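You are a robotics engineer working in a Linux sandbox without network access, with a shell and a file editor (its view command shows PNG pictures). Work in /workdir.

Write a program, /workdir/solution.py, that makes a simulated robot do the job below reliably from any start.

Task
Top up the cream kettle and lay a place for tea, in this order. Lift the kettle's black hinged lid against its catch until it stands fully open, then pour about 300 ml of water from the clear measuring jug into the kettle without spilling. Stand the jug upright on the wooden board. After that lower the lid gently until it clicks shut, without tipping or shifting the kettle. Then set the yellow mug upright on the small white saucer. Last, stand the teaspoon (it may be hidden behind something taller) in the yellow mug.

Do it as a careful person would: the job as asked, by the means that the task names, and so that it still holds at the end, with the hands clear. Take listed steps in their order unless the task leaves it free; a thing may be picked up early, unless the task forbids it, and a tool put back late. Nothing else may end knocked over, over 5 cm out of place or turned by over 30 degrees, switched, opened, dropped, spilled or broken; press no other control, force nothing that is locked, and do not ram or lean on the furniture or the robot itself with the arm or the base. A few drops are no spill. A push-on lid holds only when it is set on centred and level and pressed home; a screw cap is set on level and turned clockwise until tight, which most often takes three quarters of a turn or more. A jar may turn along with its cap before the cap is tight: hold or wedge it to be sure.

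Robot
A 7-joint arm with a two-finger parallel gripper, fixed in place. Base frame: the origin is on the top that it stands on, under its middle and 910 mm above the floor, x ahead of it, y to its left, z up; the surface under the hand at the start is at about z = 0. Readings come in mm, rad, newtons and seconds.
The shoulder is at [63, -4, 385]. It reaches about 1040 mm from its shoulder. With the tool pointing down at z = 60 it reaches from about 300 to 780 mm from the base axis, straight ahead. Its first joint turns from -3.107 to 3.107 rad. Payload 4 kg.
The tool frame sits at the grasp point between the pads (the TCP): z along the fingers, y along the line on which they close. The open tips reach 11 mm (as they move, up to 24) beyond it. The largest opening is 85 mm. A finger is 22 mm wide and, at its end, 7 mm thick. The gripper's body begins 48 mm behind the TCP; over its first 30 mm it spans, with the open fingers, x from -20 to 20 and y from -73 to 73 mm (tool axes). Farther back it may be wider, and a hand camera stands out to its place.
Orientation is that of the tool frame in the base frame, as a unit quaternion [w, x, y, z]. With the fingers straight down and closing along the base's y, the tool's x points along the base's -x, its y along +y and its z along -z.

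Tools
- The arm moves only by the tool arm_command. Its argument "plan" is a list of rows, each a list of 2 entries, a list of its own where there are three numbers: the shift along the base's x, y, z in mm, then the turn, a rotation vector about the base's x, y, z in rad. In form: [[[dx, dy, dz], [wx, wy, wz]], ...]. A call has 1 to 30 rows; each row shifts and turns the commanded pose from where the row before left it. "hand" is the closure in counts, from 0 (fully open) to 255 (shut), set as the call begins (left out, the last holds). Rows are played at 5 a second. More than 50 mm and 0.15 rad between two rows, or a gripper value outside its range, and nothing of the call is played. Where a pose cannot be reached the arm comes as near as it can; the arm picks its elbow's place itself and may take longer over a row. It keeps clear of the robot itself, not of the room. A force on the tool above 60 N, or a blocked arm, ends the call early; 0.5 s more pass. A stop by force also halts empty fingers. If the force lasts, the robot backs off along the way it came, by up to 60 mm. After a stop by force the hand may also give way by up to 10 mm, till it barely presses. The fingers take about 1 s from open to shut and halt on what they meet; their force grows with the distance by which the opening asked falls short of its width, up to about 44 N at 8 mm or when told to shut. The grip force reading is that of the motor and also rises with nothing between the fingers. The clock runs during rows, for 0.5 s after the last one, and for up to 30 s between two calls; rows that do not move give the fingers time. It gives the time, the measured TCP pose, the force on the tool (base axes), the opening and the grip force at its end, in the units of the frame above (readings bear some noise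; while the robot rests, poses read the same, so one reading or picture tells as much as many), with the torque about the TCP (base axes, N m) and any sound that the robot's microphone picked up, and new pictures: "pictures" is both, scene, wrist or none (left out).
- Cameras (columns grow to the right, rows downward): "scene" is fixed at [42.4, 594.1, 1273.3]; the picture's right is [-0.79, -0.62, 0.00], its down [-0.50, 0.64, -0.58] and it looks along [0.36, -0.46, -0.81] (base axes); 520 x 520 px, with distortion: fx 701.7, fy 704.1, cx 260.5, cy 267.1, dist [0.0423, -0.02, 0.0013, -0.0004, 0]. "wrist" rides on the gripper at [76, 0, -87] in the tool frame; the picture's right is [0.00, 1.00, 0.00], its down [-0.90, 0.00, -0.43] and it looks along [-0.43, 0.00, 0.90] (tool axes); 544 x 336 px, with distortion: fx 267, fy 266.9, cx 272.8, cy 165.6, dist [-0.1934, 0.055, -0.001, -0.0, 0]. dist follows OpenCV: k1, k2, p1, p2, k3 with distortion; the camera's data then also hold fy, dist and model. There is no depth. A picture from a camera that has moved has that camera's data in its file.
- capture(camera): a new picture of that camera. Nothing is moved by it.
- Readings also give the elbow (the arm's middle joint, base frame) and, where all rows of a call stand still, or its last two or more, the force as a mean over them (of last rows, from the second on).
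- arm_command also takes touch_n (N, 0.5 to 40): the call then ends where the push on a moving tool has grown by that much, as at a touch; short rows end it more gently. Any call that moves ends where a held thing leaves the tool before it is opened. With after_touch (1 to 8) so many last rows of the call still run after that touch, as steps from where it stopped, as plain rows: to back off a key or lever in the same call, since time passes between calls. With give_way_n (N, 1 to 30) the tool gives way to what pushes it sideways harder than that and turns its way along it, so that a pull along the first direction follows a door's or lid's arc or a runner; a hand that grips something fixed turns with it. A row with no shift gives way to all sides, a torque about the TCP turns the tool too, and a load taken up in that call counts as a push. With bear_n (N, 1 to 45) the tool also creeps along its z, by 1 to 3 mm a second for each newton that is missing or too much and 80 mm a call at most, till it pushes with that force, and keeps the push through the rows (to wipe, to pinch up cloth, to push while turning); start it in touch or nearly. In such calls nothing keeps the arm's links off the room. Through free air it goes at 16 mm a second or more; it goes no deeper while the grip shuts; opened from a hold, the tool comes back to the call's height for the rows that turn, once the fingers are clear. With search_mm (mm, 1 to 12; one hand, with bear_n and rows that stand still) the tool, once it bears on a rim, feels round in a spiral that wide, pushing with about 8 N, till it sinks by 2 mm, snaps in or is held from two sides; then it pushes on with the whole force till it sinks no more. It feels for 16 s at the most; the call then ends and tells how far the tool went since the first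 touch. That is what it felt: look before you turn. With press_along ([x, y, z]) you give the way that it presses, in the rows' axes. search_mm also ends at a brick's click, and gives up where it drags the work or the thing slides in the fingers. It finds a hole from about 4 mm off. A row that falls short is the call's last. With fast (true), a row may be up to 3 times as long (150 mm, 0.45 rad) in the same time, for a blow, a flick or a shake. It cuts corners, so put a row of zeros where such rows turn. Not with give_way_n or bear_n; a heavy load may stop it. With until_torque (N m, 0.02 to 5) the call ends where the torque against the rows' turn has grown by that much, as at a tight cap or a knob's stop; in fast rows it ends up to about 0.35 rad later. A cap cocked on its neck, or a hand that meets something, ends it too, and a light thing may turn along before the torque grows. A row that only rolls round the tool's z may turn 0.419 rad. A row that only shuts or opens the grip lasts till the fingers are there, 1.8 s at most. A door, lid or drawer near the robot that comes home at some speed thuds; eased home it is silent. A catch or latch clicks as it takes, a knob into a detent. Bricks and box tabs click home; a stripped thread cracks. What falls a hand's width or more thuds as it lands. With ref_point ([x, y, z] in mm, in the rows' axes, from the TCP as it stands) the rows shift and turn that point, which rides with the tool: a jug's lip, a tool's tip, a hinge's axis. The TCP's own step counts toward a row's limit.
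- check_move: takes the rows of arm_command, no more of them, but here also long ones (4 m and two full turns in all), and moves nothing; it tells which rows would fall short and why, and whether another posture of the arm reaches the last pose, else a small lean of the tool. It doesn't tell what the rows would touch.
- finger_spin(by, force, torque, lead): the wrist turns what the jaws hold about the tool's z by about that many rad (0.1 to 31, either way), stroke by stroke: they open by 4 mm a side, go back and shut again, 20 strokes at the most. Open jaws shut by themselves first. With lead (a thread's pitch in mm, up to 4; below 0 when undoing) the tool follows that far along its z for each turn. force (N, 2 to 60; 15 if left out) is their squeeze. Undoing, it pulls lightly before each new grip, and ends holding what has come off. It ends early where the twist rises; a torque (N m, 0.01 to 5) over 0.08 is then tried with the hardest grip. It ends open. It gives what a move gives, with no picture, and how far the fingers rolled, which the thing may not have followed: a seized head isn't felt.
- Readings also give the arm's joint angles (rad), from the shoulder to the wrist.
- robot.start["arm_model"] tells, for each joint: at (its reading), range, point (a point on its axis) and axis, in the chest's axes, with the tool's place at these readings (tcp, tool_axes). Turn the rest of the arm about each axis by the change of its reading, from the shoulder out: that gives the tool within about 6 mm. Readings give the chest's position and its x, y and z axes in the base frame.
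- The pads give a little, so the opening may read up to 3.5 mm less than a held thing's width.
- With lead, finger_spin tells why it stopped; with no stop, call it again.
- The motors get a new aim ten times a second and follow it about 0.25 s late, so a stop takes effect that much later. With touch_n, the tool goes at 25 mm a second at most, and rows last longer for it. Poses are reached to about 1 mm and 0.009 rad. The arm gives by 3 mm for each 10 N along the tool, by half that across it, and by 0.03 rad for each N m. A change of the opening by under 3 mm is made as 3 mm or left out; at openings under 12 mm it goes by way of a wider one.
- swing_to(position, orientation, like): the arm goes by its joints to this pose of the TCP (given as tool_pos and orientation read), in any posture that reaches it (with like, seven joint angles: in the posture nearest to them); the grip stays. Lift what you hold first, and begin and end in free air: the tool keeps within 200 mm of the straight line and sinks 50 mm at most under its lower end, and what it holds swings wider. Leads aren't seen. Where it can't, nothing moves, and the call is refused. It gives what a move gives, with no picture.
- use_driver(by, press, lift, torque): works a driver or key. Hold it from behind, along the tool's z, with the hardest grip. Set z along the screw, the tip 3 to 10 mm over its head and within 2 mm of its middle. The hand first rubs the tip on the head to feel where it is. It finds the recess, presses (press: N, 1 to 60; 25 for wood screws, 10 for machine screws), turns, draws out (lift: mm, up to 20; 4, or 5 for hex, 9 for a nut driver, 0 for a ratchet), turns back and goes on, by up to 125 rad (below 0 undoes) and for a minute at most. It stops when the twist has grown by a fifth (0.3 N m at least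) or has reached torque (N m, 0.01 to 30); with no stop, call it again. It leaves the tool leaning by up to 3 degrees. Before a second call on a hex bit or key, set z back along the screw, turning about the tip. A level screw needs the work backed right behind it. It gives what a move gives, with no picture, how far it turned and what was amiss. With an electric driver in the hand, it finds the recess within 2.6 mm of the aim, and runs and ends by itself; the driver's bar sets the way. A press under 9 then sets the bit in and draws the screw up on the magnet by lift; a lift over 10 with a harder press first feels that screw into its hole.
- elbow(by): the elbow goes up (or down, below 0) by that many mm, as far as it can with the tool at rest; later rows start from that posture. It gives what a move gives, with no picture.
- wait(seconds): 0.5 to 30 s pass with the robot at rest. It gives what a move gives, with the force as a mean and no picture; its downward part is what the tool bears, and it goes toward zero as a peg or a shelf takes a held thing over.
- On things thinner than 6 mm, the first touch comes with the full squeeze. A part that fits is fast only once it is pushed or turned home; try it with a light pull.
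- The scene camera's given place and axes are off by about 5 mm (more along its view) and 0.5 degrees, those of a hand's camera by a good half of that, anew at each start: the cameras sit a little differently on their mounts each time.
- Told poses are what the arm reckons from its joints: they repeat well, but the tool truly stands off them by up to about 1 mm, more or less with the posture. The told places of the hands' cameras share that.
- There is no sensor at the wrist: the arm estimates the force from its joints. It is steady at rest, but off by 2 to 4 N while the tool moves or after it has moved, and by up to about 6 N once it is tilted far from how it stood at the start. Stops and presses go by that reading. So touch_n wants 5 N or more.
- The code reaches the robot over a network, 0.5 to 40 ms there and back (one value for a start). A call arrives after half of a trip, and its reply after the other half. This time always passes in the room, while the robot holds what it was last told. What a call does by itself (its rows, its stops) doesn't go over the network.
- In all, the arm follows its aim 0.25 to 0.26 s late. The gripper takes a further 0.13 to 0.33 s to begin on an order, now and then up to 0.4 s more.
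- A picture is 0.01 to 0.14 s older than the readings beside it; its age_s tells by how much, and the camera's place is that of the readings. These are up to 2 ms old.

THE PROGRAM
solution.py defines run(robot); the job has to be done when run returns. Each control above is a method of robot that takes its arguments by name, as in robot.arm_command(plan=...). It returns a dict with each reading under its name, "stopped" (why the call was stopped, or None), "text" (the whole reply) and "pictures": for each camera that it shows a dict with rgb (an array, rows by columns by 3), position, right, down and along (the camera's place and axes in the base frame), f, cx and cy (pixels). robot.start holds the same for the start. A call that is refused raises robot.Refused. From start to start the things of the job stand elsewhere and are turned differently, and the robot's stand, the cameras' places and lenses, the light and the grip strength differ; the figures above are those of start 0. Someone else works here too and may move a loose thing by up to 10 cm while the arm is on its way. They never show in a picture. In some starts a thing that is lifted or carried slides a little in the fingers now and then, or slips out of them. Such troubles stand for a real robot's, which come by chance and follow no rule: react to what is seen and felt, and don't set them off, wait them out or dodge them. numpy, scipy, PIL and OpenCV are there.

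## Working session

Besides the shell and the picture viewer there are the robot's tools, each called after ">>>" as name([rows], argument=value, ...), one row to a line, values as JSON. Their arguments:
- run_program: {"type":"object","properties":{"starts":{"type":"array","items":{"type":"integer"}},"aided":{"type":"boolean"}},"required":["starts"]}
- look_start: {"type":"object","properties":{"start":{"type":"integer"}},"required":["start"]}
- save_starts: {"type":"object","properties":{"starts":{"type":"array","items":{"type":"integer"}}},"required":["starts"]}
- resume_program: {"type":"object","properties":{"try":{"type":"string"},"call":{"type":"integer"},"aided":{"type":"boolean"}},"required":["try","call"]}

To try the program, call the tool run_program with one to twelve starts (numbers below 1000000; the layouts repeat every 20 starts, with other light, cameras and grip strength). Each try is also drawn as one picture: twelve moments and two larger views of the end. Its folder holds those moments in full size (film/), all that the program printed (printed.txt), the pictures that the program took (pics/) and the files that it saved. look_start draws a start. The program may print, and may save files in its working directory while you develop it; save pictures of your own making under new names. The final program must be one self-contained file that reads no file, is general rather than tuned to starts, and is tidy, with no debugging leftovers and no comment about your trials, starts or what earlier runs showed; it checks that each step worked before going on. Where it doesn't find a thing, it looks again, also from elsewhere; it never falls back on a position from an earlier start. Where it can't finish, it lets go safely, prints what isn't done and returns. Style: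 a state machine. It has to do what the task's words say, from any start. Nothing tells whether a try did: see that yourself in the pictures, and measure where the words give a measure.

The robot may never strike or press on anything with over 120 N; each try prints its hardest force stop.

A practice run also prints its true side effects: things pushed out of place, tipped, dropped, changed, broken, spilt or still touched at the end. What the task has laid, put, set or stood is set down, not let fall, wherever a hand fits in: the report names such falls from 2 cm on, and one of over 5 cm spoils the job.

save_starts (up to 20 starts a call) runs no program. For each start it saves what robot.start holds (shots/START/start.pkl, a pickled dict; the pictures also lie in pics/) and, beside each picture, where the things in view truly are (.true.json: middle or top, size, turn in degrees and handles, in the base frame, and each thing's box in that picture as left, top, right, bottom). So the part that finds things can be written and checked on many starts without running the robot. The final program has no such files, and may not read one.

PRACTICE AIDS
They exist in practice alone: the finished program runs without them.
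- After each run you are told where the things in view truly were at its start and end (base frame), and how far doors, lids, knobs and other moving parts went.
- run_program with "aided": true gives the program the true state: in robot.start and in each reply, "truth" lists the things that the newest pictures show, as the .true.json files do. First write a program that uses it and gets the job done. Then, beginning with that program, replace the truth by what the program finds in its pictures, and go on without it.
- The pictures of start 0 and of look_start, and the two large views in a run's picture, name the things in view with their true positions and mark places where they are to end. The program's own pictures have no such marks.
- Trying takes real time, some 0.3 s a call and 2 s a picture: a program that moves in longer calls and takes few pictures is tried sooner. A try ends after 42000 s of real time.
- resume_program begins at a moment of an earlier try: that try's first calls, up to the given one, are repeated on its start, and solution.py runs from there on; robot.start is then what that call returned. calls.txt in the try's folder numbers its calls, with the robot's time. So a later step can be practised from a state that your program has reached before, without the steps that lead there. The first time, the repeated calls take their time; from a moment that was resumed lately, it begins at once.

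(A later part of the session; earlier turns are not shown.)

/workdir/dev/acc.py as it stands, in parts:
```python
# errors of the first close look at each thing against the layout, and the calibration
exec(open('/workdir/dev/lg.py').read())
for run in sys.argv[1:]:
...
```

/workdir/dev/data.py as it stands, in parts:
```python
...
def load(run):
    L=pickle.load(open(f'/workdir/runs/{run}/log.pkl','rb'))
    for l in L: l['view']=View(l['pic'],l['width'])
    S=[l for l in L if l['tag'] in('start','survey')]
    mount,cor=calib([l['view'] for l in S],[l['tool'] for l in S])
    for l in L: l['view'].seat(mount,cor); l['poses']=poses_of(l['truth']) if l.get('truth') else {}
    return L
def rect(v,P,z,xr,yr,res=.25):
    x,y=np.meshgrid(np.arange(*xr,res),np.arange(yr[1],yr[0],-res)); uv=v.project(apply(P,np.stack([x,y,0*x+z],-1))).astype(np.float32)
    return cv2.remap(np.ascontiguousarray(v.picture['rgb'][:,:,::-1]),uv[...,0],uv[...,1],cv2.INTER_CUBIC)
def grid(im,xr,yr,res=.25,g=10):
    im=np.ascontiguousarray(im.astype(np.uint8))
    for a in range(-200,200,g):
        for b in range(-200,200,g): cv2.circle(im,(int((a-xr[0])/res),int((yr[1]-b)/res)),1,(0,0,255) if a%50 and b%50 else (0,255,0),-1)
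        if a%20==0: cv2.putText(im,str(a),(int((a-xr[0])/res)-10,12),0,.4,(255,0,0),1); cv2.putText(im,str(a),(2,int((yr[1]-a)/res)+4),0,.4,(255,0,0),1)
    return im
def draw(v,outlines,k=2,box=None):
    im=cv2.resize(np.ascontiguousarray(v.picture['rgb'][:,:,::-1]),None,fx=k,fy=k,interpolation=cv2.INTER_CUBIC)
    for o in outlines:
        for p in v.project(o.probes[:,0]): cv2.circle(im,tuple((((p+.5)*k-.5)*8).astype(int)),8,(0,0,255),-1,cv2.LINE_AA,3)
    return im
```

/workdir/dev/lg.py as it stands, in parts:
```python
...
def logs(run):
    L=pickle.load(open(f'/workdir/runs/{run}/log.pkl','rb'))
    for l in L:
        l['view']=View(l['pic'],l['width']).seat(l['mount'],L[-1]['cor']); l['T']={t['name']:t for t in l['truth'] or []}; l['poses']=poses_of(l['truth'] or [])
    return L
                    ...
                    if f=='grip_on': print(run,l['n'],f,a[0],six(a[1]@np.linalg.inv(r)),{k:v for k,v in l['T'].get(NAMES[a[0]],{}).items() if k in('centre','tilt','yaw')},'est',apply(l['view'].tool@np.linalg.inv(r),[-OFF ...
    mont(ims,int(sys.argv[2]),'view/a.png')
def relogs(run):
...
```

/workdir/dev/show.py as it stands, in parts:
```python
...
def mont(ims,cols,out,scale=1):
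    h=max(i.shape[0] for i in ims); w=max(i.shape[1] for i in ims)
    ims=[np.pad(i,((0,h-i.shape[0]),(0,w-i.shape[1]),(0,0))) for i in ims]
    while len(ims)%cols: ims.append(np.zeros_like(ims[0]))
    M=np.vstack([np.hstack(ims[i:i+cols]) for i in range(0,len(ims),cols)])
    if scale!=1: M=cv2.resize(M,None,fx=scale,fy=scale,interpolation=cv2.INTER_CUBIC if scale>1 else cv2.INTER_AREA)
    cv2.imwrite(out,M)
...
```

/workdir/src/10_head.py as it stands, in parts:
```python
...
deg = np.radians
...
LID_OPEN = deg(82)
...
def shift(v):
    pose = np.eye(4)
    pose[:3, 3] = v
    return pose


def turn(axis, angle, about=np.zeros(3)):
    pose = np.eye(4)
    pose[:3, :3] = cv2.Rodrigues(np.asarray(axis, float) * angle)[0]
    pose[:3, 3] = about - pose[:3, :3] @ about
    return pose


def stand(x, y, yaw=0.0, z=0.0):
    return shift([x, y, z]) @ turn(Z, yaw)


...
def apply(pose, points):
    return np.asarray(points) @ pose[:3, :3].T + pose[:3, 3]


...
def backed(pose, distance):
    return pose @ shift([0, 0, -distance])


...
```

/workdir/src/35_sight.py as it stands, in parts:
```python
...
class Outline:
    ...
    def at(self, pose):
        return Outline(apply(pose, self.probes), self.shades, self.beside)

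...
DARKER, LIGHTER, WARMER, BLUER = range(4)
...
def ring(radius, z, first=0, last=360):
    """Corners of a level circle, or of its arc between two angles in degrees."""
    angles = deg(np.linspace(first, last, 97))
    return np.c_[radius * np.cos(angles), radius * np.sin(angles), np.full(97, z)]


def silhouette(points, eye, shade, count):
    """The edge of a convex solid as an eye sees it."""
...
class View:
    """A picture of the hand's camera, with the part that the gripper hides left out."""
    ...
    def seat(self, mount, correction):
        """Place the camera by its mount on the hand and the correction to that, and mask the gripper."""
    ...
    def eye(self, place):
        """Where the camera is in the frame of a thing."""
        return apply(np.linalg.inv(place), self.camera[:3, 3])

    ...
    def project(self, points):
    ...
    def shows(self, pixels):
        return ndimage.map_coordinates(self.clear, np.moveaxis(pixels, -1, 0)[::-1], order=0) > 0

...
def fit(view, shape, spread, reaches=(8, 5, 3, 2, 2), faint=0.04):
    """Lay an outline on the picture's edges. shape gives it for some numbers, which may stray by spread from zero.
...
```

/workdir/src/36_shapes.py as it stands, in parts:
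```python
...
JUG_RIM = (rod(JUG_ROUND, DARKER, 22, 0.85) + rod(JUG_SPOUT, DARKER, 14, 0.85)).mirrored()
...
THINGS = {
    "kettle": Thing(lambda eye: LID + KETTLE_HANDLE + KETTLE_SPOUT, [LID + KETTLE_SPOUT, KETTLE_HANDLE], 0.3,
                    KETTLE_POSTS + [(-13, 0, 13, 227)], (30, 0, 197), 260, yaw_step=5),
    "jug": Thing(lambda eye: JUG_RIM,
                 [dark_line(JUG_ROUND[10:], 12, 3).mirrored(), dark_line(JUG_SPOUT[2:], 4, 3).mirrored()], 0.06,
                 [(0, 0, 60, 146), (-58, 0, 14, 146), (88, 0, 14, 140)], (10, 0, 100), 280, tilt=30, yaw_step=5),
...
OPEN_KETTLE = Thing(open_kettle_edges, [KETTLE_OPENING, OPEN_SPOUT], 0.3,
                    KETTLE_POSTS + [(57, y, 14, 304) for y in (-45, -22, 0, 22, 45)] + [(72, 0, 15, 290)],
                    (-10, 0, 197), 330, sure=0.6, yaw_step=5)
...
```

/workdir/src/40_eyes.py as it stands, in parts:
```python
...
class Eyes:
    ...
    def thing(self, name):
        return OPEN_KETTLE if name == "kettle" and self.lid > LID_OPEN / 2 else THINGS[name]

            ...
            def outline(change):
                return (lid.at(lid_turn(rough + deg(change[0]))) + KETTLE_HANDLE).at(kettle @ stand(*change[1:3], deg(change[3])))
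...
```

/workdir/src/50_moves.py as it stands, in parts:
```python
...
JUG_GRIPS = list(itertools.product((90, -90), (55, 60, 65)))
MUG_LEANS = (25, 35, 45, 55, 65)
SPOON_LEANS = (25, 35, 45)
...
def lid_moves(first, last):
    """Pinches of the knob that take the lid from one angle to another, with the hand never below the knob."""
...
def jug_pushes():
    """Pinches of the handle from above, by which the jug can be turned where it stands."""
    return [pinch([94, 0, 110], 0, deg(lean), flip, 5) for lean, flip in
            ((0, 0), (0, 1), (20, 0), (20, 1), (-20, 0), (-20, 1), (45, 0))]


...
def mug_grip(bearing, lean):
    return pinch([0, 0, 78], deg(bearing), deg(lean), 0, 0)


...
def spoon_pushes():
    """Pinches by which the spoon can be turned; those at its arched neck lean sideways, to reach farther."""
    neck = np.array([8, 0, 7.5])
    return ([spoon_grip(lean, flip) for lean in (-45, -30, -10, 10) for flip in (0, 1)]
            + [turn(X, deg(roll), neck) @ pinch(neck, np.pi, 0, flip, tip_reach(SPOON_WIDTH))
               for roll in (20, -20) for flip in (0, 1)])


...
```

```bash
cd /workdir && export OMP_NUM_THREADS=1 OPENBLAS_NUM_THREADS=1; cat dev/calls.py; python3 dev/calls.py 020_start59 100 175 | cut -c1-220; cat > /tmp/g.py <<'E'
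exec(open('/workdir/dev/lg.py').read())
ims=[]
for run in sys.argv[1:]:
    n=0
    for l in logs(run):
        if 'glimpse:jug' in l['tag'] and n<2:
            n+=1; K=l['places']['jug']; im=draw(l['view'],[JUG_RIM.at(K)],1); cv2.putText(im,f"{run[4:]} {l['n']} {l['share']:.2f}",(3,14),0,.5,(0,255,255),1); ims.append(im)
mont(ims,3,'view/a.png')
E
python3 /tmp/g.py 020_start50 020_start59 020_start53 020_start56
```

```text
import sys,pickle,numpy as np
C=pickle.load(open(f'runs/{sys.argv[1]}/calls.pkl','rb')); a=int(sys.argv[2]) if len(sys.argv)>2 and sys.argv[2].isdigit() else 0; b=int(sys.argv[3]) if len(sys.argv)>3 else 10**6
pat=sys.argv[2] if len(sys.argv)>2 and not sys.argv[2].isdigit() else ''
for c in C:
    if a<=c['n']<=b and any(p in c['tag'] for p in pat.split('|')):
        print(c['n'],c['tag'].replace('/reach','')[-44:],c['name'][:1],c['rows'],'t%.0f'%c['time_s'],np.round(c['tool_pos']).astype(int).tolist(),'F',c['ft_force'],'w',c['width'],round(c['grasp_force']),(c['stopped'] or '')[:70],[n[:110] for n in c['note'] if 'allow' not in n and not n.startswith('stopped')] or '')
100 check_jug/locate:board/look/view_from/travel a 15 t203 [389, -48, 243] F [1.1, 1.8, 2.7] w 85.3 0  
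103 shut_lid/locate:kettle/look/view_from/travel a 12 t206 [582, 22, 417] F [-1.5, -0.4, 1.4] w 85.3 0  
105 shut_lid/swing_lid/grasp:kettle/travel a 1 t207 [580, 22, 441] F [-0.7, 1.3, 2.7] w 85.3 0  
106 shut_lid/swing_lid/grasp:kettle/travel/swing s 0 t217 [569, -180, 444] F [2.6, 1.6, -1.1] w 85.3 0  
107 shut_lid/swing_lid/grasp:kettle/travel a 3 t218 [571, -181, 344] F [1.5, 2.9, 2.2] w 85.3 0  
109 shut_lid/swing_lid/grasp:kettle/open_to a 3 t220 [571, -181, 344] F [2.0, 3.5, 2.0] w 49.3 0  
110 shut_lid/swing_lid/grasp:kettle a 4 t222 [579, -149, 321] F [1.1, 0.0, 0.4] w 49.3 0  
112 shut_lid/swing_lid/grasp:kettle a 5 t225 [590, -103, 286] F [0.9, 1.6, -0.4] w 49.3 0  
113 shut_lid/swing_lid/grasp:kettle/open_to a 3 t227 [589, -103, 286] F [-1.2, 2.0, -0.4] w 23.8 34  
114 shut_lid/swing_lid a 6 t228 [590, -89, 288] F [-1.2, -0.5, -1.6] w 23.8 35  
115 shut_lid/swing_lid a 6 t230 [590, -74, 289] F [-0.3, 1.1, 0.9] w 23.8 35  
116 shut_lid/swing_lid a 6 t232 [590, -60, 287] F [-1.3, -0.3, -0.6] w 23.8 36  
117 shut_lid/swing_lid a 6 t234 [591, -46, 283] F [1.0, -2.9, -2.1] w 23.8 35  
118 shut_lid/swing_lid a 6 t235 [591, -33, 276] F [-0.3, -1.5, -0.3] w 23.8 35  
119 shut_lid/swing_lid a 6 t237 [592, -21, 267] F [0.1, -0.6, -0.4] w 23.8 35  
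120 shut_lid/swing_lid a 6 t239 [592, -11, 257] F [-2.7, 0.1, 3.7] w 23.8 34  
121 shut_lid/swing_lid a 6 t240 [592, -2, 246] F [0.4, -1.0, 0.8] w 23.8 35  
122 shut_lid/swing_lid/press_home a 21 t243 [592, 0, 240] F [1.3, -0.5, 4.1] w 23.8 34 stopped in row 12: the force on the tool changed by as much as was ask 
123 shut_lid/swing_lid/press_home a 21 t246 [592, 1, 236] F [1.4, -0.6, 3.9] w 23.8 35 stopped in row 10: the force on the tool changed by as much as was ask ['heard: click']
124 shut_lid/swing_lid/release/open_to a 3 t248 [592, 2, 236] F [1.8, -0.1, 1.7] w 49.7 0  
125 shut_lid/swing_lid/release a 9 t250 [577, 39, 328] F [0.2, 0.8, 1.0] w 49.7 0  
126 shut_lid/swing_lid/release/open_to a 3 t252 [577, 38, 328] F [0.4, 1.2, 1.1] w 85.3 0  
129 take_mug/locate:saucer/look/view_from/travel a 23 t257 [873, -177, 259] F [-1.1, 2.7, 0.8] w 85.3 0  
132 take_mug/locate:mug/look/view_from/travel a 16 t261 [637, -259, 272] F [1.4, 1.9, 0.8] w 85.3 0  
134 take_mug/lift:mug/grasp:mug/travel a 4 t264 [644, -262, 431] F [-0.3, 0.8, -0.2] w 85.3 0  
135 take_mug/lift:mug/grasp:mug/travel/swing s 0 t269 [641, -310, 438] F [0.5, 3.0, -0.8] w 85.3 0  
136 take_mug/lift:mug/grasp:mug/travel a 7 t271 [614, -281, 160] F [-2.1, 1.9, 2.3] w 85.3 0  
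138 take_mug/lift:mug/grasp:mug/open_to a 3 t272 [613, -281, 160] F [-1.9, 1.9, 2.6] w 85.3 0  
139 take_mug/lift:mug/grasp:mug a 4 t275 [635, -274, 127] F [-1.4, 1.8, 2.4] w 85.3 0  
141 take_mug/lift:mug/grasp:mug a 6 t278 [667, -261, 78] F [0.8, 2.7, 0.2] w 85.3 0  
142 take_mug/lift:mug/grasp:mug/open_to a 3 t279 [667, -261, 79] F [0.7, 2.6, 0.5] w 79.2 34  
143 take_mug/lift:mug a 3 t280 [667, -262, 90] F [1.1, 3.0, -3.8] w 79.2 34  
144 take_mug/lift:mug a 17 t282 [667, -261, 171] F [1.4, 1.2, -0.6] w 30.2 1 stopped in row 8: the held thing left the tool; the commanded pose is  
145 recover/rest w 0 t284 [667, -261, 171] F [1.4, 0.6, -0.1] w 0.0 25  
146 recover/release/open_to a 3 t286 [667, -261, 171] F [1.5, 0.5, -0.1] w 85.3 0  
147 recover/release a 9 t289 [614, -282, 253] F [0.2, 4.0, -1.8] w 85.3 0  
148 recover/release/open_to a 3 t290 [614, -282, 253] F [0.0, 3.9, -1.9] w 85.3 0  
150 take_mug/locate:saucer/look/view_from/travel a 24 t295 [873, -180, 259] F [-0.2, 0.1, 1.8] w 85.3 0  
153 take_mug/locate:mug/look/view_from/travel a 16 t299 [634, -256, 272] F [-1.0, 1.5, 1.6] w 85.3 0  
156 take_mug/locate:mug/look/view_from/travel a 12 t303 [635, -258, 220] F [2.1, 2.4, 1.1] w 85.3 0  
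159 take_mug/locate:mug/look/view_from/travel a 13 t306 [574, -277, 337] F [0.9, 1.9, 0.4] w 85.3 0  
162 take_mug/locate:mug/look/view_from/travel a 30 t313 [396, -346, 362] F [1.1, -0.3, 1.7] w 85.3 0  
163 take_mug/locate:mug/look/view_from/travel a 17 t317 [296, -364, 218] F [2.3, 1.1, 2.7] w 85.3 0  
166 take_mug/locate:mug/look/view_from/travel a 19 t322 [296, -363, 220] F [1.2, 1.3, 3.4] w 85.3 0  
169 take_mug/locate:mug/look/view_from/travel a 15 t326 [326, -314, 336] F [-0.5, 0.5, 3.2] w 85.3 0  
171 take_mug/locate:mug/look/view_from/travel a 8 t329 [328, -313, 429] F [-0.6, 1.3, 1.0] w 85.3 0  
172 e_mug/locate:mug/look/view_from/travel/swing s 0 t332 [338, -423, 438] F [-1.0, 2.3, 2.4] w 85.3 0  
173 take_mug/locate:mug/look/view_from/travel a 7 t334 [319, -406, 220] F [-0.3, 1.4, 4.9] w 85.3 0  
```

View /workdir/view/a.png

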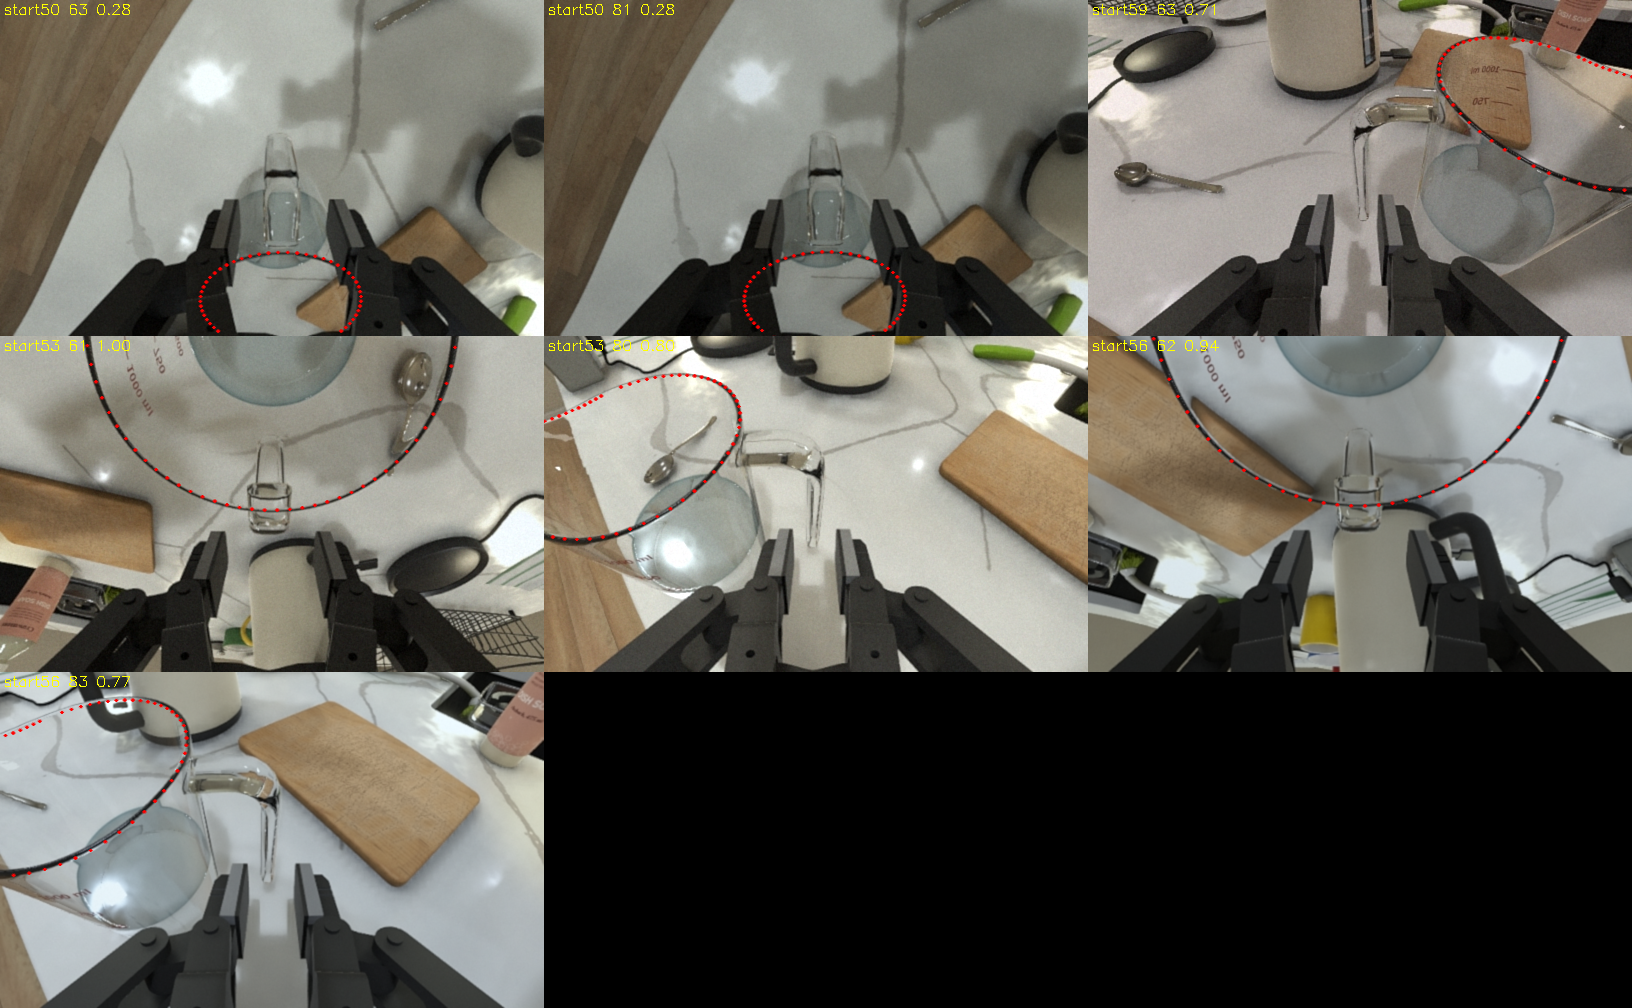

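View /workdir/runs/020_start59/film.png

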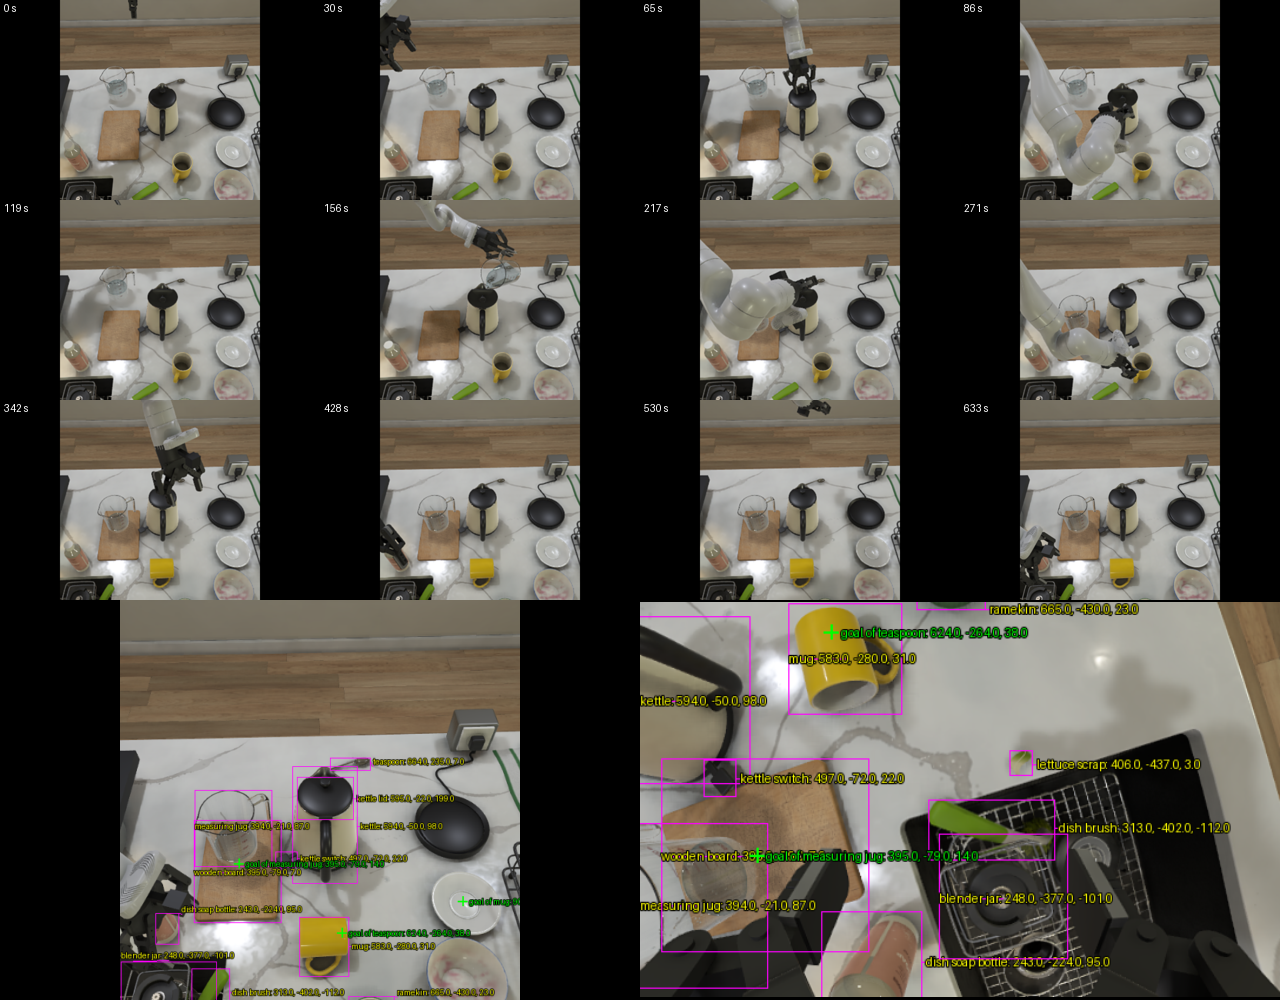

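```bash
cd /workdir && export OMP_NUM_THREADS=1 OPENBLAS_NUM_THREADS=1; cat > /tmp/sl.py <<'E'
exec(open('/workdir/dev/lg.py').read())
for run in sorted(os.listdir('runs')):
    if not os.path.exists(f'runs/{run}/calls.pkl'): continue
    C=pickle.load(open(f'runs/{run}/calls.pkl','rb'))
    for i,c in enumerate(C):
        if c['stopped'] and 'left the tool' in c['stopped']:
            print(run,c['n'],c['tag'],c['stopped'][:20],[(np.round(x['tool_pos']).tolist(),x['width'],x['time_s']) for x in C[i-2:i+1]],c['note'][1:],C[i+1]['note'])
            try: L=logs(run)
            except Exception as e: continue
            b=[l for l in L if l['n']<c['n']][-1]; name='mug' if 'mug' in c['tag'] else 'spoon' if 'spoon' in c['tag'] else 'jug'
            print('    tool z',b['tool'][:3,2].round(2),'before',b['places'].get(name,np.eye(4))[:3,3].round(), 'after',[r[:3,3].round() for l in L if l['n']>c['n'] for f,a,r in l['res'] if f=='match' and a[0]==name and r is not None][:1])
E
python3 /tmp/sl.py
```

```text
  File "/tmp/sl.py", line 2, in <module>
    for run in sorted(os.listdir('runs')):
                      ^^
NameError: name 'os' is not defined. Did you forget to import 'os'?
```

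```bash
cd /workdir && export OMP_NUM_THREADS=1 OPENBLAS_NUM_THREADS=1; sed -i '1a import os' /tmp/sl.py; python3 /tmp/sl.py
```

```text
009_start4 57 pour/locate:kettle/look/reach/carry stopped in row 8: th [([650.0, -150.0, 363.0], 9.1, 149.4), ([652.0, -220.0, 318.0], 10.8, 155.7), ([618.0, -190.0, 317.0], 0.0, 157.9)] ['heard: thud', 'stopped in row 8: the held thing left the tool; the commanded pose is now the measured one'] ["joints allow a turn about the tool's z of: [5.061, -2.618]"]
    tool z [ 0.75 -0.48 -0.46] before [0. 0. 0.] after []
018_start52 213 take_spoon/lift:spoon stopped in row 5: th [([633.0, 291.0, 26.0], 7.6, 441.6), ([633.0, 292.0, 40.0], 7.6, 442.9), ([633.0, 292.0, 92.0], 0.0, 444.4)] ['stopped in row 5: the held thing left the tool; the commanded pose is now the measured one'] ["joints allow a turn about the tool's z of: [1.571, -5.236]"]
    tool z [ 0.29 -0.49 -0.82] before [650. 267.   0.] after [array([647., 271.,   0.])]
019_start44 172 take_mug/lift:mug stopped in row 5: th [([674.0, -245.0, 78.0], 79.2, 346.5), ([674.0, -245.0, 90.0], 79.2, 347.8), ([674.0, -244.0, 148.0], 54.7, 349.4)] ['stopped in row 5: the held thing left the tool; the commanded pose is now the measured one'] []
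    tool z [ 0.59  0.4  -0.7 ] before [ 674. -245.    0.] after [array([ 668., -246.,    0.])]
019_start44 273 take_spoon/turn_round:spoon stopped in row 27: t [([659.0, 223.0, 27.0], 22.0, 533.5), ([658.0, 222.0, 27.0], 7.6, 535.2), ([655.0, 246.0, 53.0], 0.0, 541.1)] ['stopped in row 27: the held thing left the tool; the commanded pose is now the measured one'] []
    tool z [-0.14 -0.11 -0.98] before [675. 237.   0.] after [array([667., 238.,   0.])]
019_start45 190 take_mug/lift:mug stopped in row 7: th [([735.0, -190.0, 79.0], 77.1, 376.7), ([735.0, -190.0, 89.0], 77.1, 378.0), ([735.0, -190.0, 159.0], 47.7, 379.8)] ['stopped in row 7: the held thing left the tool; the commanded pose is now the measured one'] []
    tool z [ 0.6   0.36 -0.71] before [ 735. -190.    0.] after [array([ 747., -189.,    0.])]
019_start49 171 take_spoon/turn_round:spoon/grasp:spoon/open_to stopped in row 3: th [([728.0, 280.0, 86.0], 22.2, 350.0), ([741.0, 296.0, 30.0], 22.2, 352.9), ([744.0, 296.0, 38.0], 0.0, 355.0)] ['stopped in row 3: the held thing left the tool; the commanded pose is now the measured one'] []
    tool z [ 0.21  0.27 -0.94] before [752. 297.   0.] after [array([754., 296.,   0.])]
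020_start59 144 take_mug/lift:mug stopped in row 8: th [([667.0, -261.0, 79.0], 79.2, 279.1), ([667.0, -262.0, 90.0], 79.2, 280.3), ([667.0, -261.0, 171.0], 30.2, 282.4)] ['stopped in row 8: the held thing left the tool; the commanded pose is now the measured one'] []
    tool z [ 0.53  0.21 -0.82] before [ 667. -261.    0.] after []
```

```bash
cd /workdir && export OMP_NUM_THREADS=1 OPENBLAS_NUM_THREADS=1; cat > /tmp/fm.py <<'E'
exec(open('/workdir/dev/lg.py').read())
L=logs('020_start59'); ims=[]; seen=[]
for l in L:
    if l['n']<150: continue
    v=l['view']; c=v.project(np.array([583.,-262,39])); eye=v.camera[:3,3]
    if not (40<c[0]<500 and 30<c[1]<300) or (np.array([583.,-262,39])-eye)@v.camera[:3,2]<0 or any(np.linalg.norm(eye-s)<40 for s in seen): continue
    seen.append(eye); c=c.astype(int)
    im=cv2.resize(np.pad(l['pic']['rgb'],((80,80),(80,80),(0,0)))[c[1]:c[1]+160,c[0]:c[0]+160,::-1],None,fx=1.8,fy=1.8,interpolation=cv2.INTER_CUBIC)
    cv2.putText(im,f"{l['n']} {(eye-[583,-262,39]).round().astype(int).tolist()}",(3,14),0,.5,(0,0,255),1); ims.append(im)
mont(ims[:15],5,'view/a.png')
# visible share per grip
l=L[0]
def vis(thing,grip,back,width):
    tool=backed(grip,back); p=dict(l['pic']); cam=tool@l['mount']; p.update(position=cam[:3,3],right=cam[:3,0],down=cam[:3,1],along=cam[:3,2])
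    v=View(p,width).seat(l['mount'],np.eye(4)); return round(float(v.shows(v.project(thing.outline(v.eye(np.eye(4))).probes[:,0])).mean()),2)
for nm,th,gs,w in [('jug',THINGS['jug'],list(itertools.starmap(jug_grip,JUG_GRIPS)),21),('jugpush',THINGS['jug'],jug_pushes(),45),('mug',THINGS['mug'],[mug_grip(b,k) for b in(0,180) for k in MUG_LEANS],85),('spoon',THINGS['spoon'],list(map(spoon_grip,SPOON_LEANS))+spoon_pushes(),22),('lid',THINGS['kettle'],[m['grip'] for m in lid_moves(0,LID_OPEN)],50),('lid2',OPEN_KETTLE,[m['grip'] for m in lid_moves(LID_OPEN,0)],50)]:
    r=[(vis(th,g,100,85),vis(th,g,60,w)) for g in gs]
    print(nm,r if len(r)<16 else (min(a for a,b in r),min(b for a,b in r)))
E
python3 /tmp/fm.py
```

```text
jug [(1.0, 0.67), (1.0, 0.65), (1.0, 0.65), (1.0, 0.67), (1.0, 0.65), (1.0, 0.65)]
jugpush [(0.47, 0.44), (1.0, 0.14), (0.47, 0.44), (1.0, 0.54), (0.53, 0.5), (0.61, 0.11), (0.58, 0.56)]
mug [(1.0, 1.0), (1.0, 1.0), (1.0, 1.0), (1.0, 1.0), (1.0, 1.0), (1.0, 1.0), (1.0, 1.0), (1.0, 1.0), (1.0, 1.0), (1.0, 1.0)]
spoon [(1.0, 1.0), (1.0, 1.0), (1.0, 1.0), (1.0, 1.0), (1.0, 0.92), (1.0, 1.0), (1.0, 1.0), (1.0, 1.0), (1.0, 1.0), (1.0, 1.0), (1.0, 1.0), (1.0, 1.0), (1.0, 0.94), (1.0, 1.0), (1.0, 0.98)]
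lid (0.8, 0.6)
lid2 (0.8, 0.63)
```

View /workdir/view/a.png

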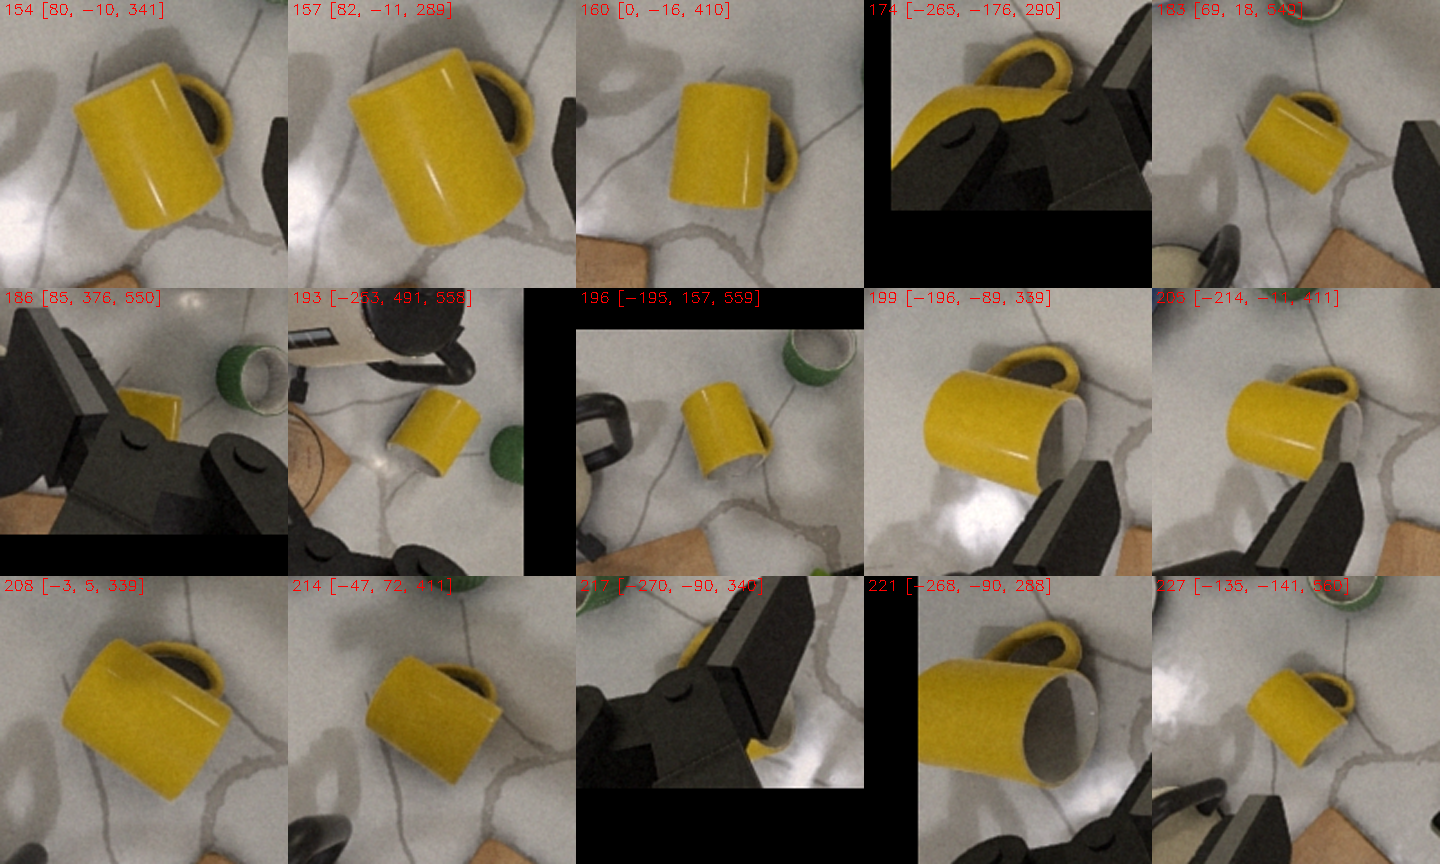

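```bash
cd /workdir && export OMP_NUM_THREADS=1 OPENBLAS_NUM_THREADS=1; cat > /tmp/fm2.py <<'E'
exec(open('/workdir/dev/lg.py').read())
L={l['n']:l for l in logs('020_start59')}
def lying(side): return shift([-47.5,0,39])@turn(X,side*deg(-27))@turn(X,side*np.pi/2)@turn(Y,np.pi/2)
BODY=np.concatenate([ring(35.8,1),ring(39,8),ring(39.4,94)])
ims=[]
for n in (160,208,157,221):
    v=L[n]['view']; g=stand(583,-263,np.pi)
    o=silhouette(apply(lying(1),BODY),v.eye(g),WARMER,48)
    x,q=fit(v,lambda c:o.at(g@stand(*c[:2],deg(c[2]))),[5,5,8],faint=.05)
    if n==160: F=g@stand(*x[:2],deg(x[2]))
    print(n,x.round(1),q)
    M=F@lying(1); print(M.round(2)) if n==160 else 0
    P=M@turn(X,np.pi/2)
    ims.append(grid(rect(v,P,0,(0,100),(-10,110)),(0,100),(-10,110)))
mont(ims,4,'view/a.png')
E
python3 /tmp/fm2.py
```

```text
160 [-0.6  1.5  0.1] 0.7708333333333334
[[   0.      0.     -1.    631.12]
 [  -0.89   -0.45   -0.   -264.44]
 [  -0.45    0.89    0.     39.  ]
 [   0.      0.      0.      1.  ]]
208 [-1.7 -1.6  0.3] 0.6666666666666666
157 [-1.9  2.1  0.1] 0.5625
221 [ 1.2  2.8 -0.3] 0.6341463414634146
```

View /workdir/view/a.png

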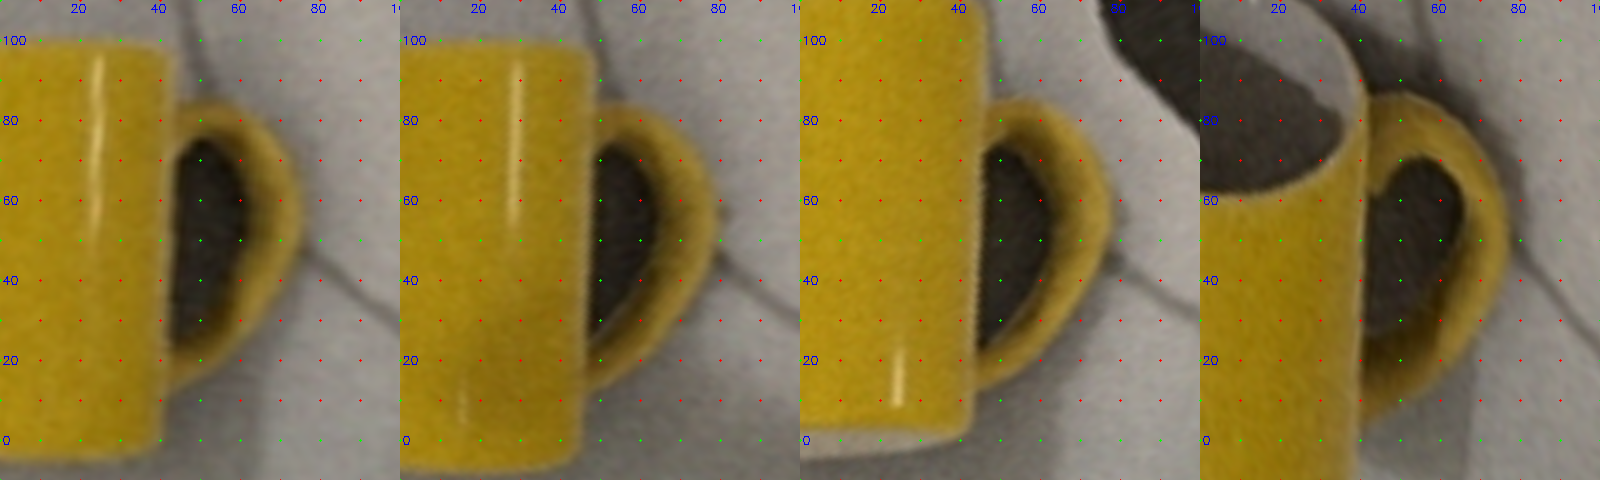

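```bash
cd /workdir && export OMP_NUM_THREADS=1 OPENBLAS_NUM_THREADS=1; cat > /tmp/fm3.py <<'E'
exec(open('/workdir/dev/lg.py').read())
L={l['n']:l for l in logs('020_start59')}
def lying(side): return shift([-47.5,0,39])@turn(X,side*deg(63))@turn(Y,np.pi/2)
ims=[]
for n in (154,157,160,208,214,199,221):
    v=L[n]['view']; g=stand(583,-263,np.pi); eye=apply(np.linalg.inv(lying(1)),v.eye(g))
    def o(c):
        B=np.concatenate([ring(35.8+c[6],3.4+c[4]),ring(39+c[3],8+c[4]),ring(39+c[3],93+c[5])])
        return silhouette(B,eye,WARMER,48).at(g@stand(*c[:2],deg(c[2]))@lying(1))
    x,q=fit(v,lambda c:o(np.r_[c[:3],0,0,0,0]),[5,5,8],faint=.05)
    x2,q2=fit(v,lambda c:o(np.r_[x,0,0,0,0]+c*[1,1,1,1,1,0,1]),[5,5,8,2,2,2,2],faint=.05)
    print(n,x.round(1),round(q,2),x2.round(1),round(q2,2))
    c=(v.project(np.array([583.,-262,39]))*3).astype(int)
    im=np.pad(draw(v,[o(np.r_[x,0,0,0,0])],3),((200,200),(200,200),(0,0))); ims.append(im[c[1]:c[1]+400,c[0]:c[0]+400])
mont(ims,4,'view/a.png')
E
python3 /tmp/fm3.py
```

```text
154 [-1.1  2.2  0.1] 0.79 [ 0.7 -2.2  0.5 -2.2  0.1  0.   0.4] 0.98
157 [-0.9  1.9 -0.2] 0.69 [ 1.3 -2.   0.4 -2.1  0.7  0.   0.2] 0.77
160 [-0.   1.3  0.4] 0.65 [ 0.3 -2.6  0.  -2.5 -2.1  0.  -0.3] 1.0
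208 [-0.9  3.   0.3] 0.65 [ 0.3 -2.2 -0.1 -2.3 -2.7  0.  -0.3] 1.0
214 [-1.7  3.4 -0.1] 0.71 [-0.1 -2.7  0.3 -2.7 -1.6  0.  -0.3] 1.0
199 [-3.1  0.7 -4.3] 0.54 [-0.2 -0.3  4.2 -2.1 -0.   0.  -0.2] 0.76
221 [ 1.5  2.4 -1. ] 0.59 [-0.3 -1.6 -0.3 -1.3 -0.6  0.   0.9] 0.66
```

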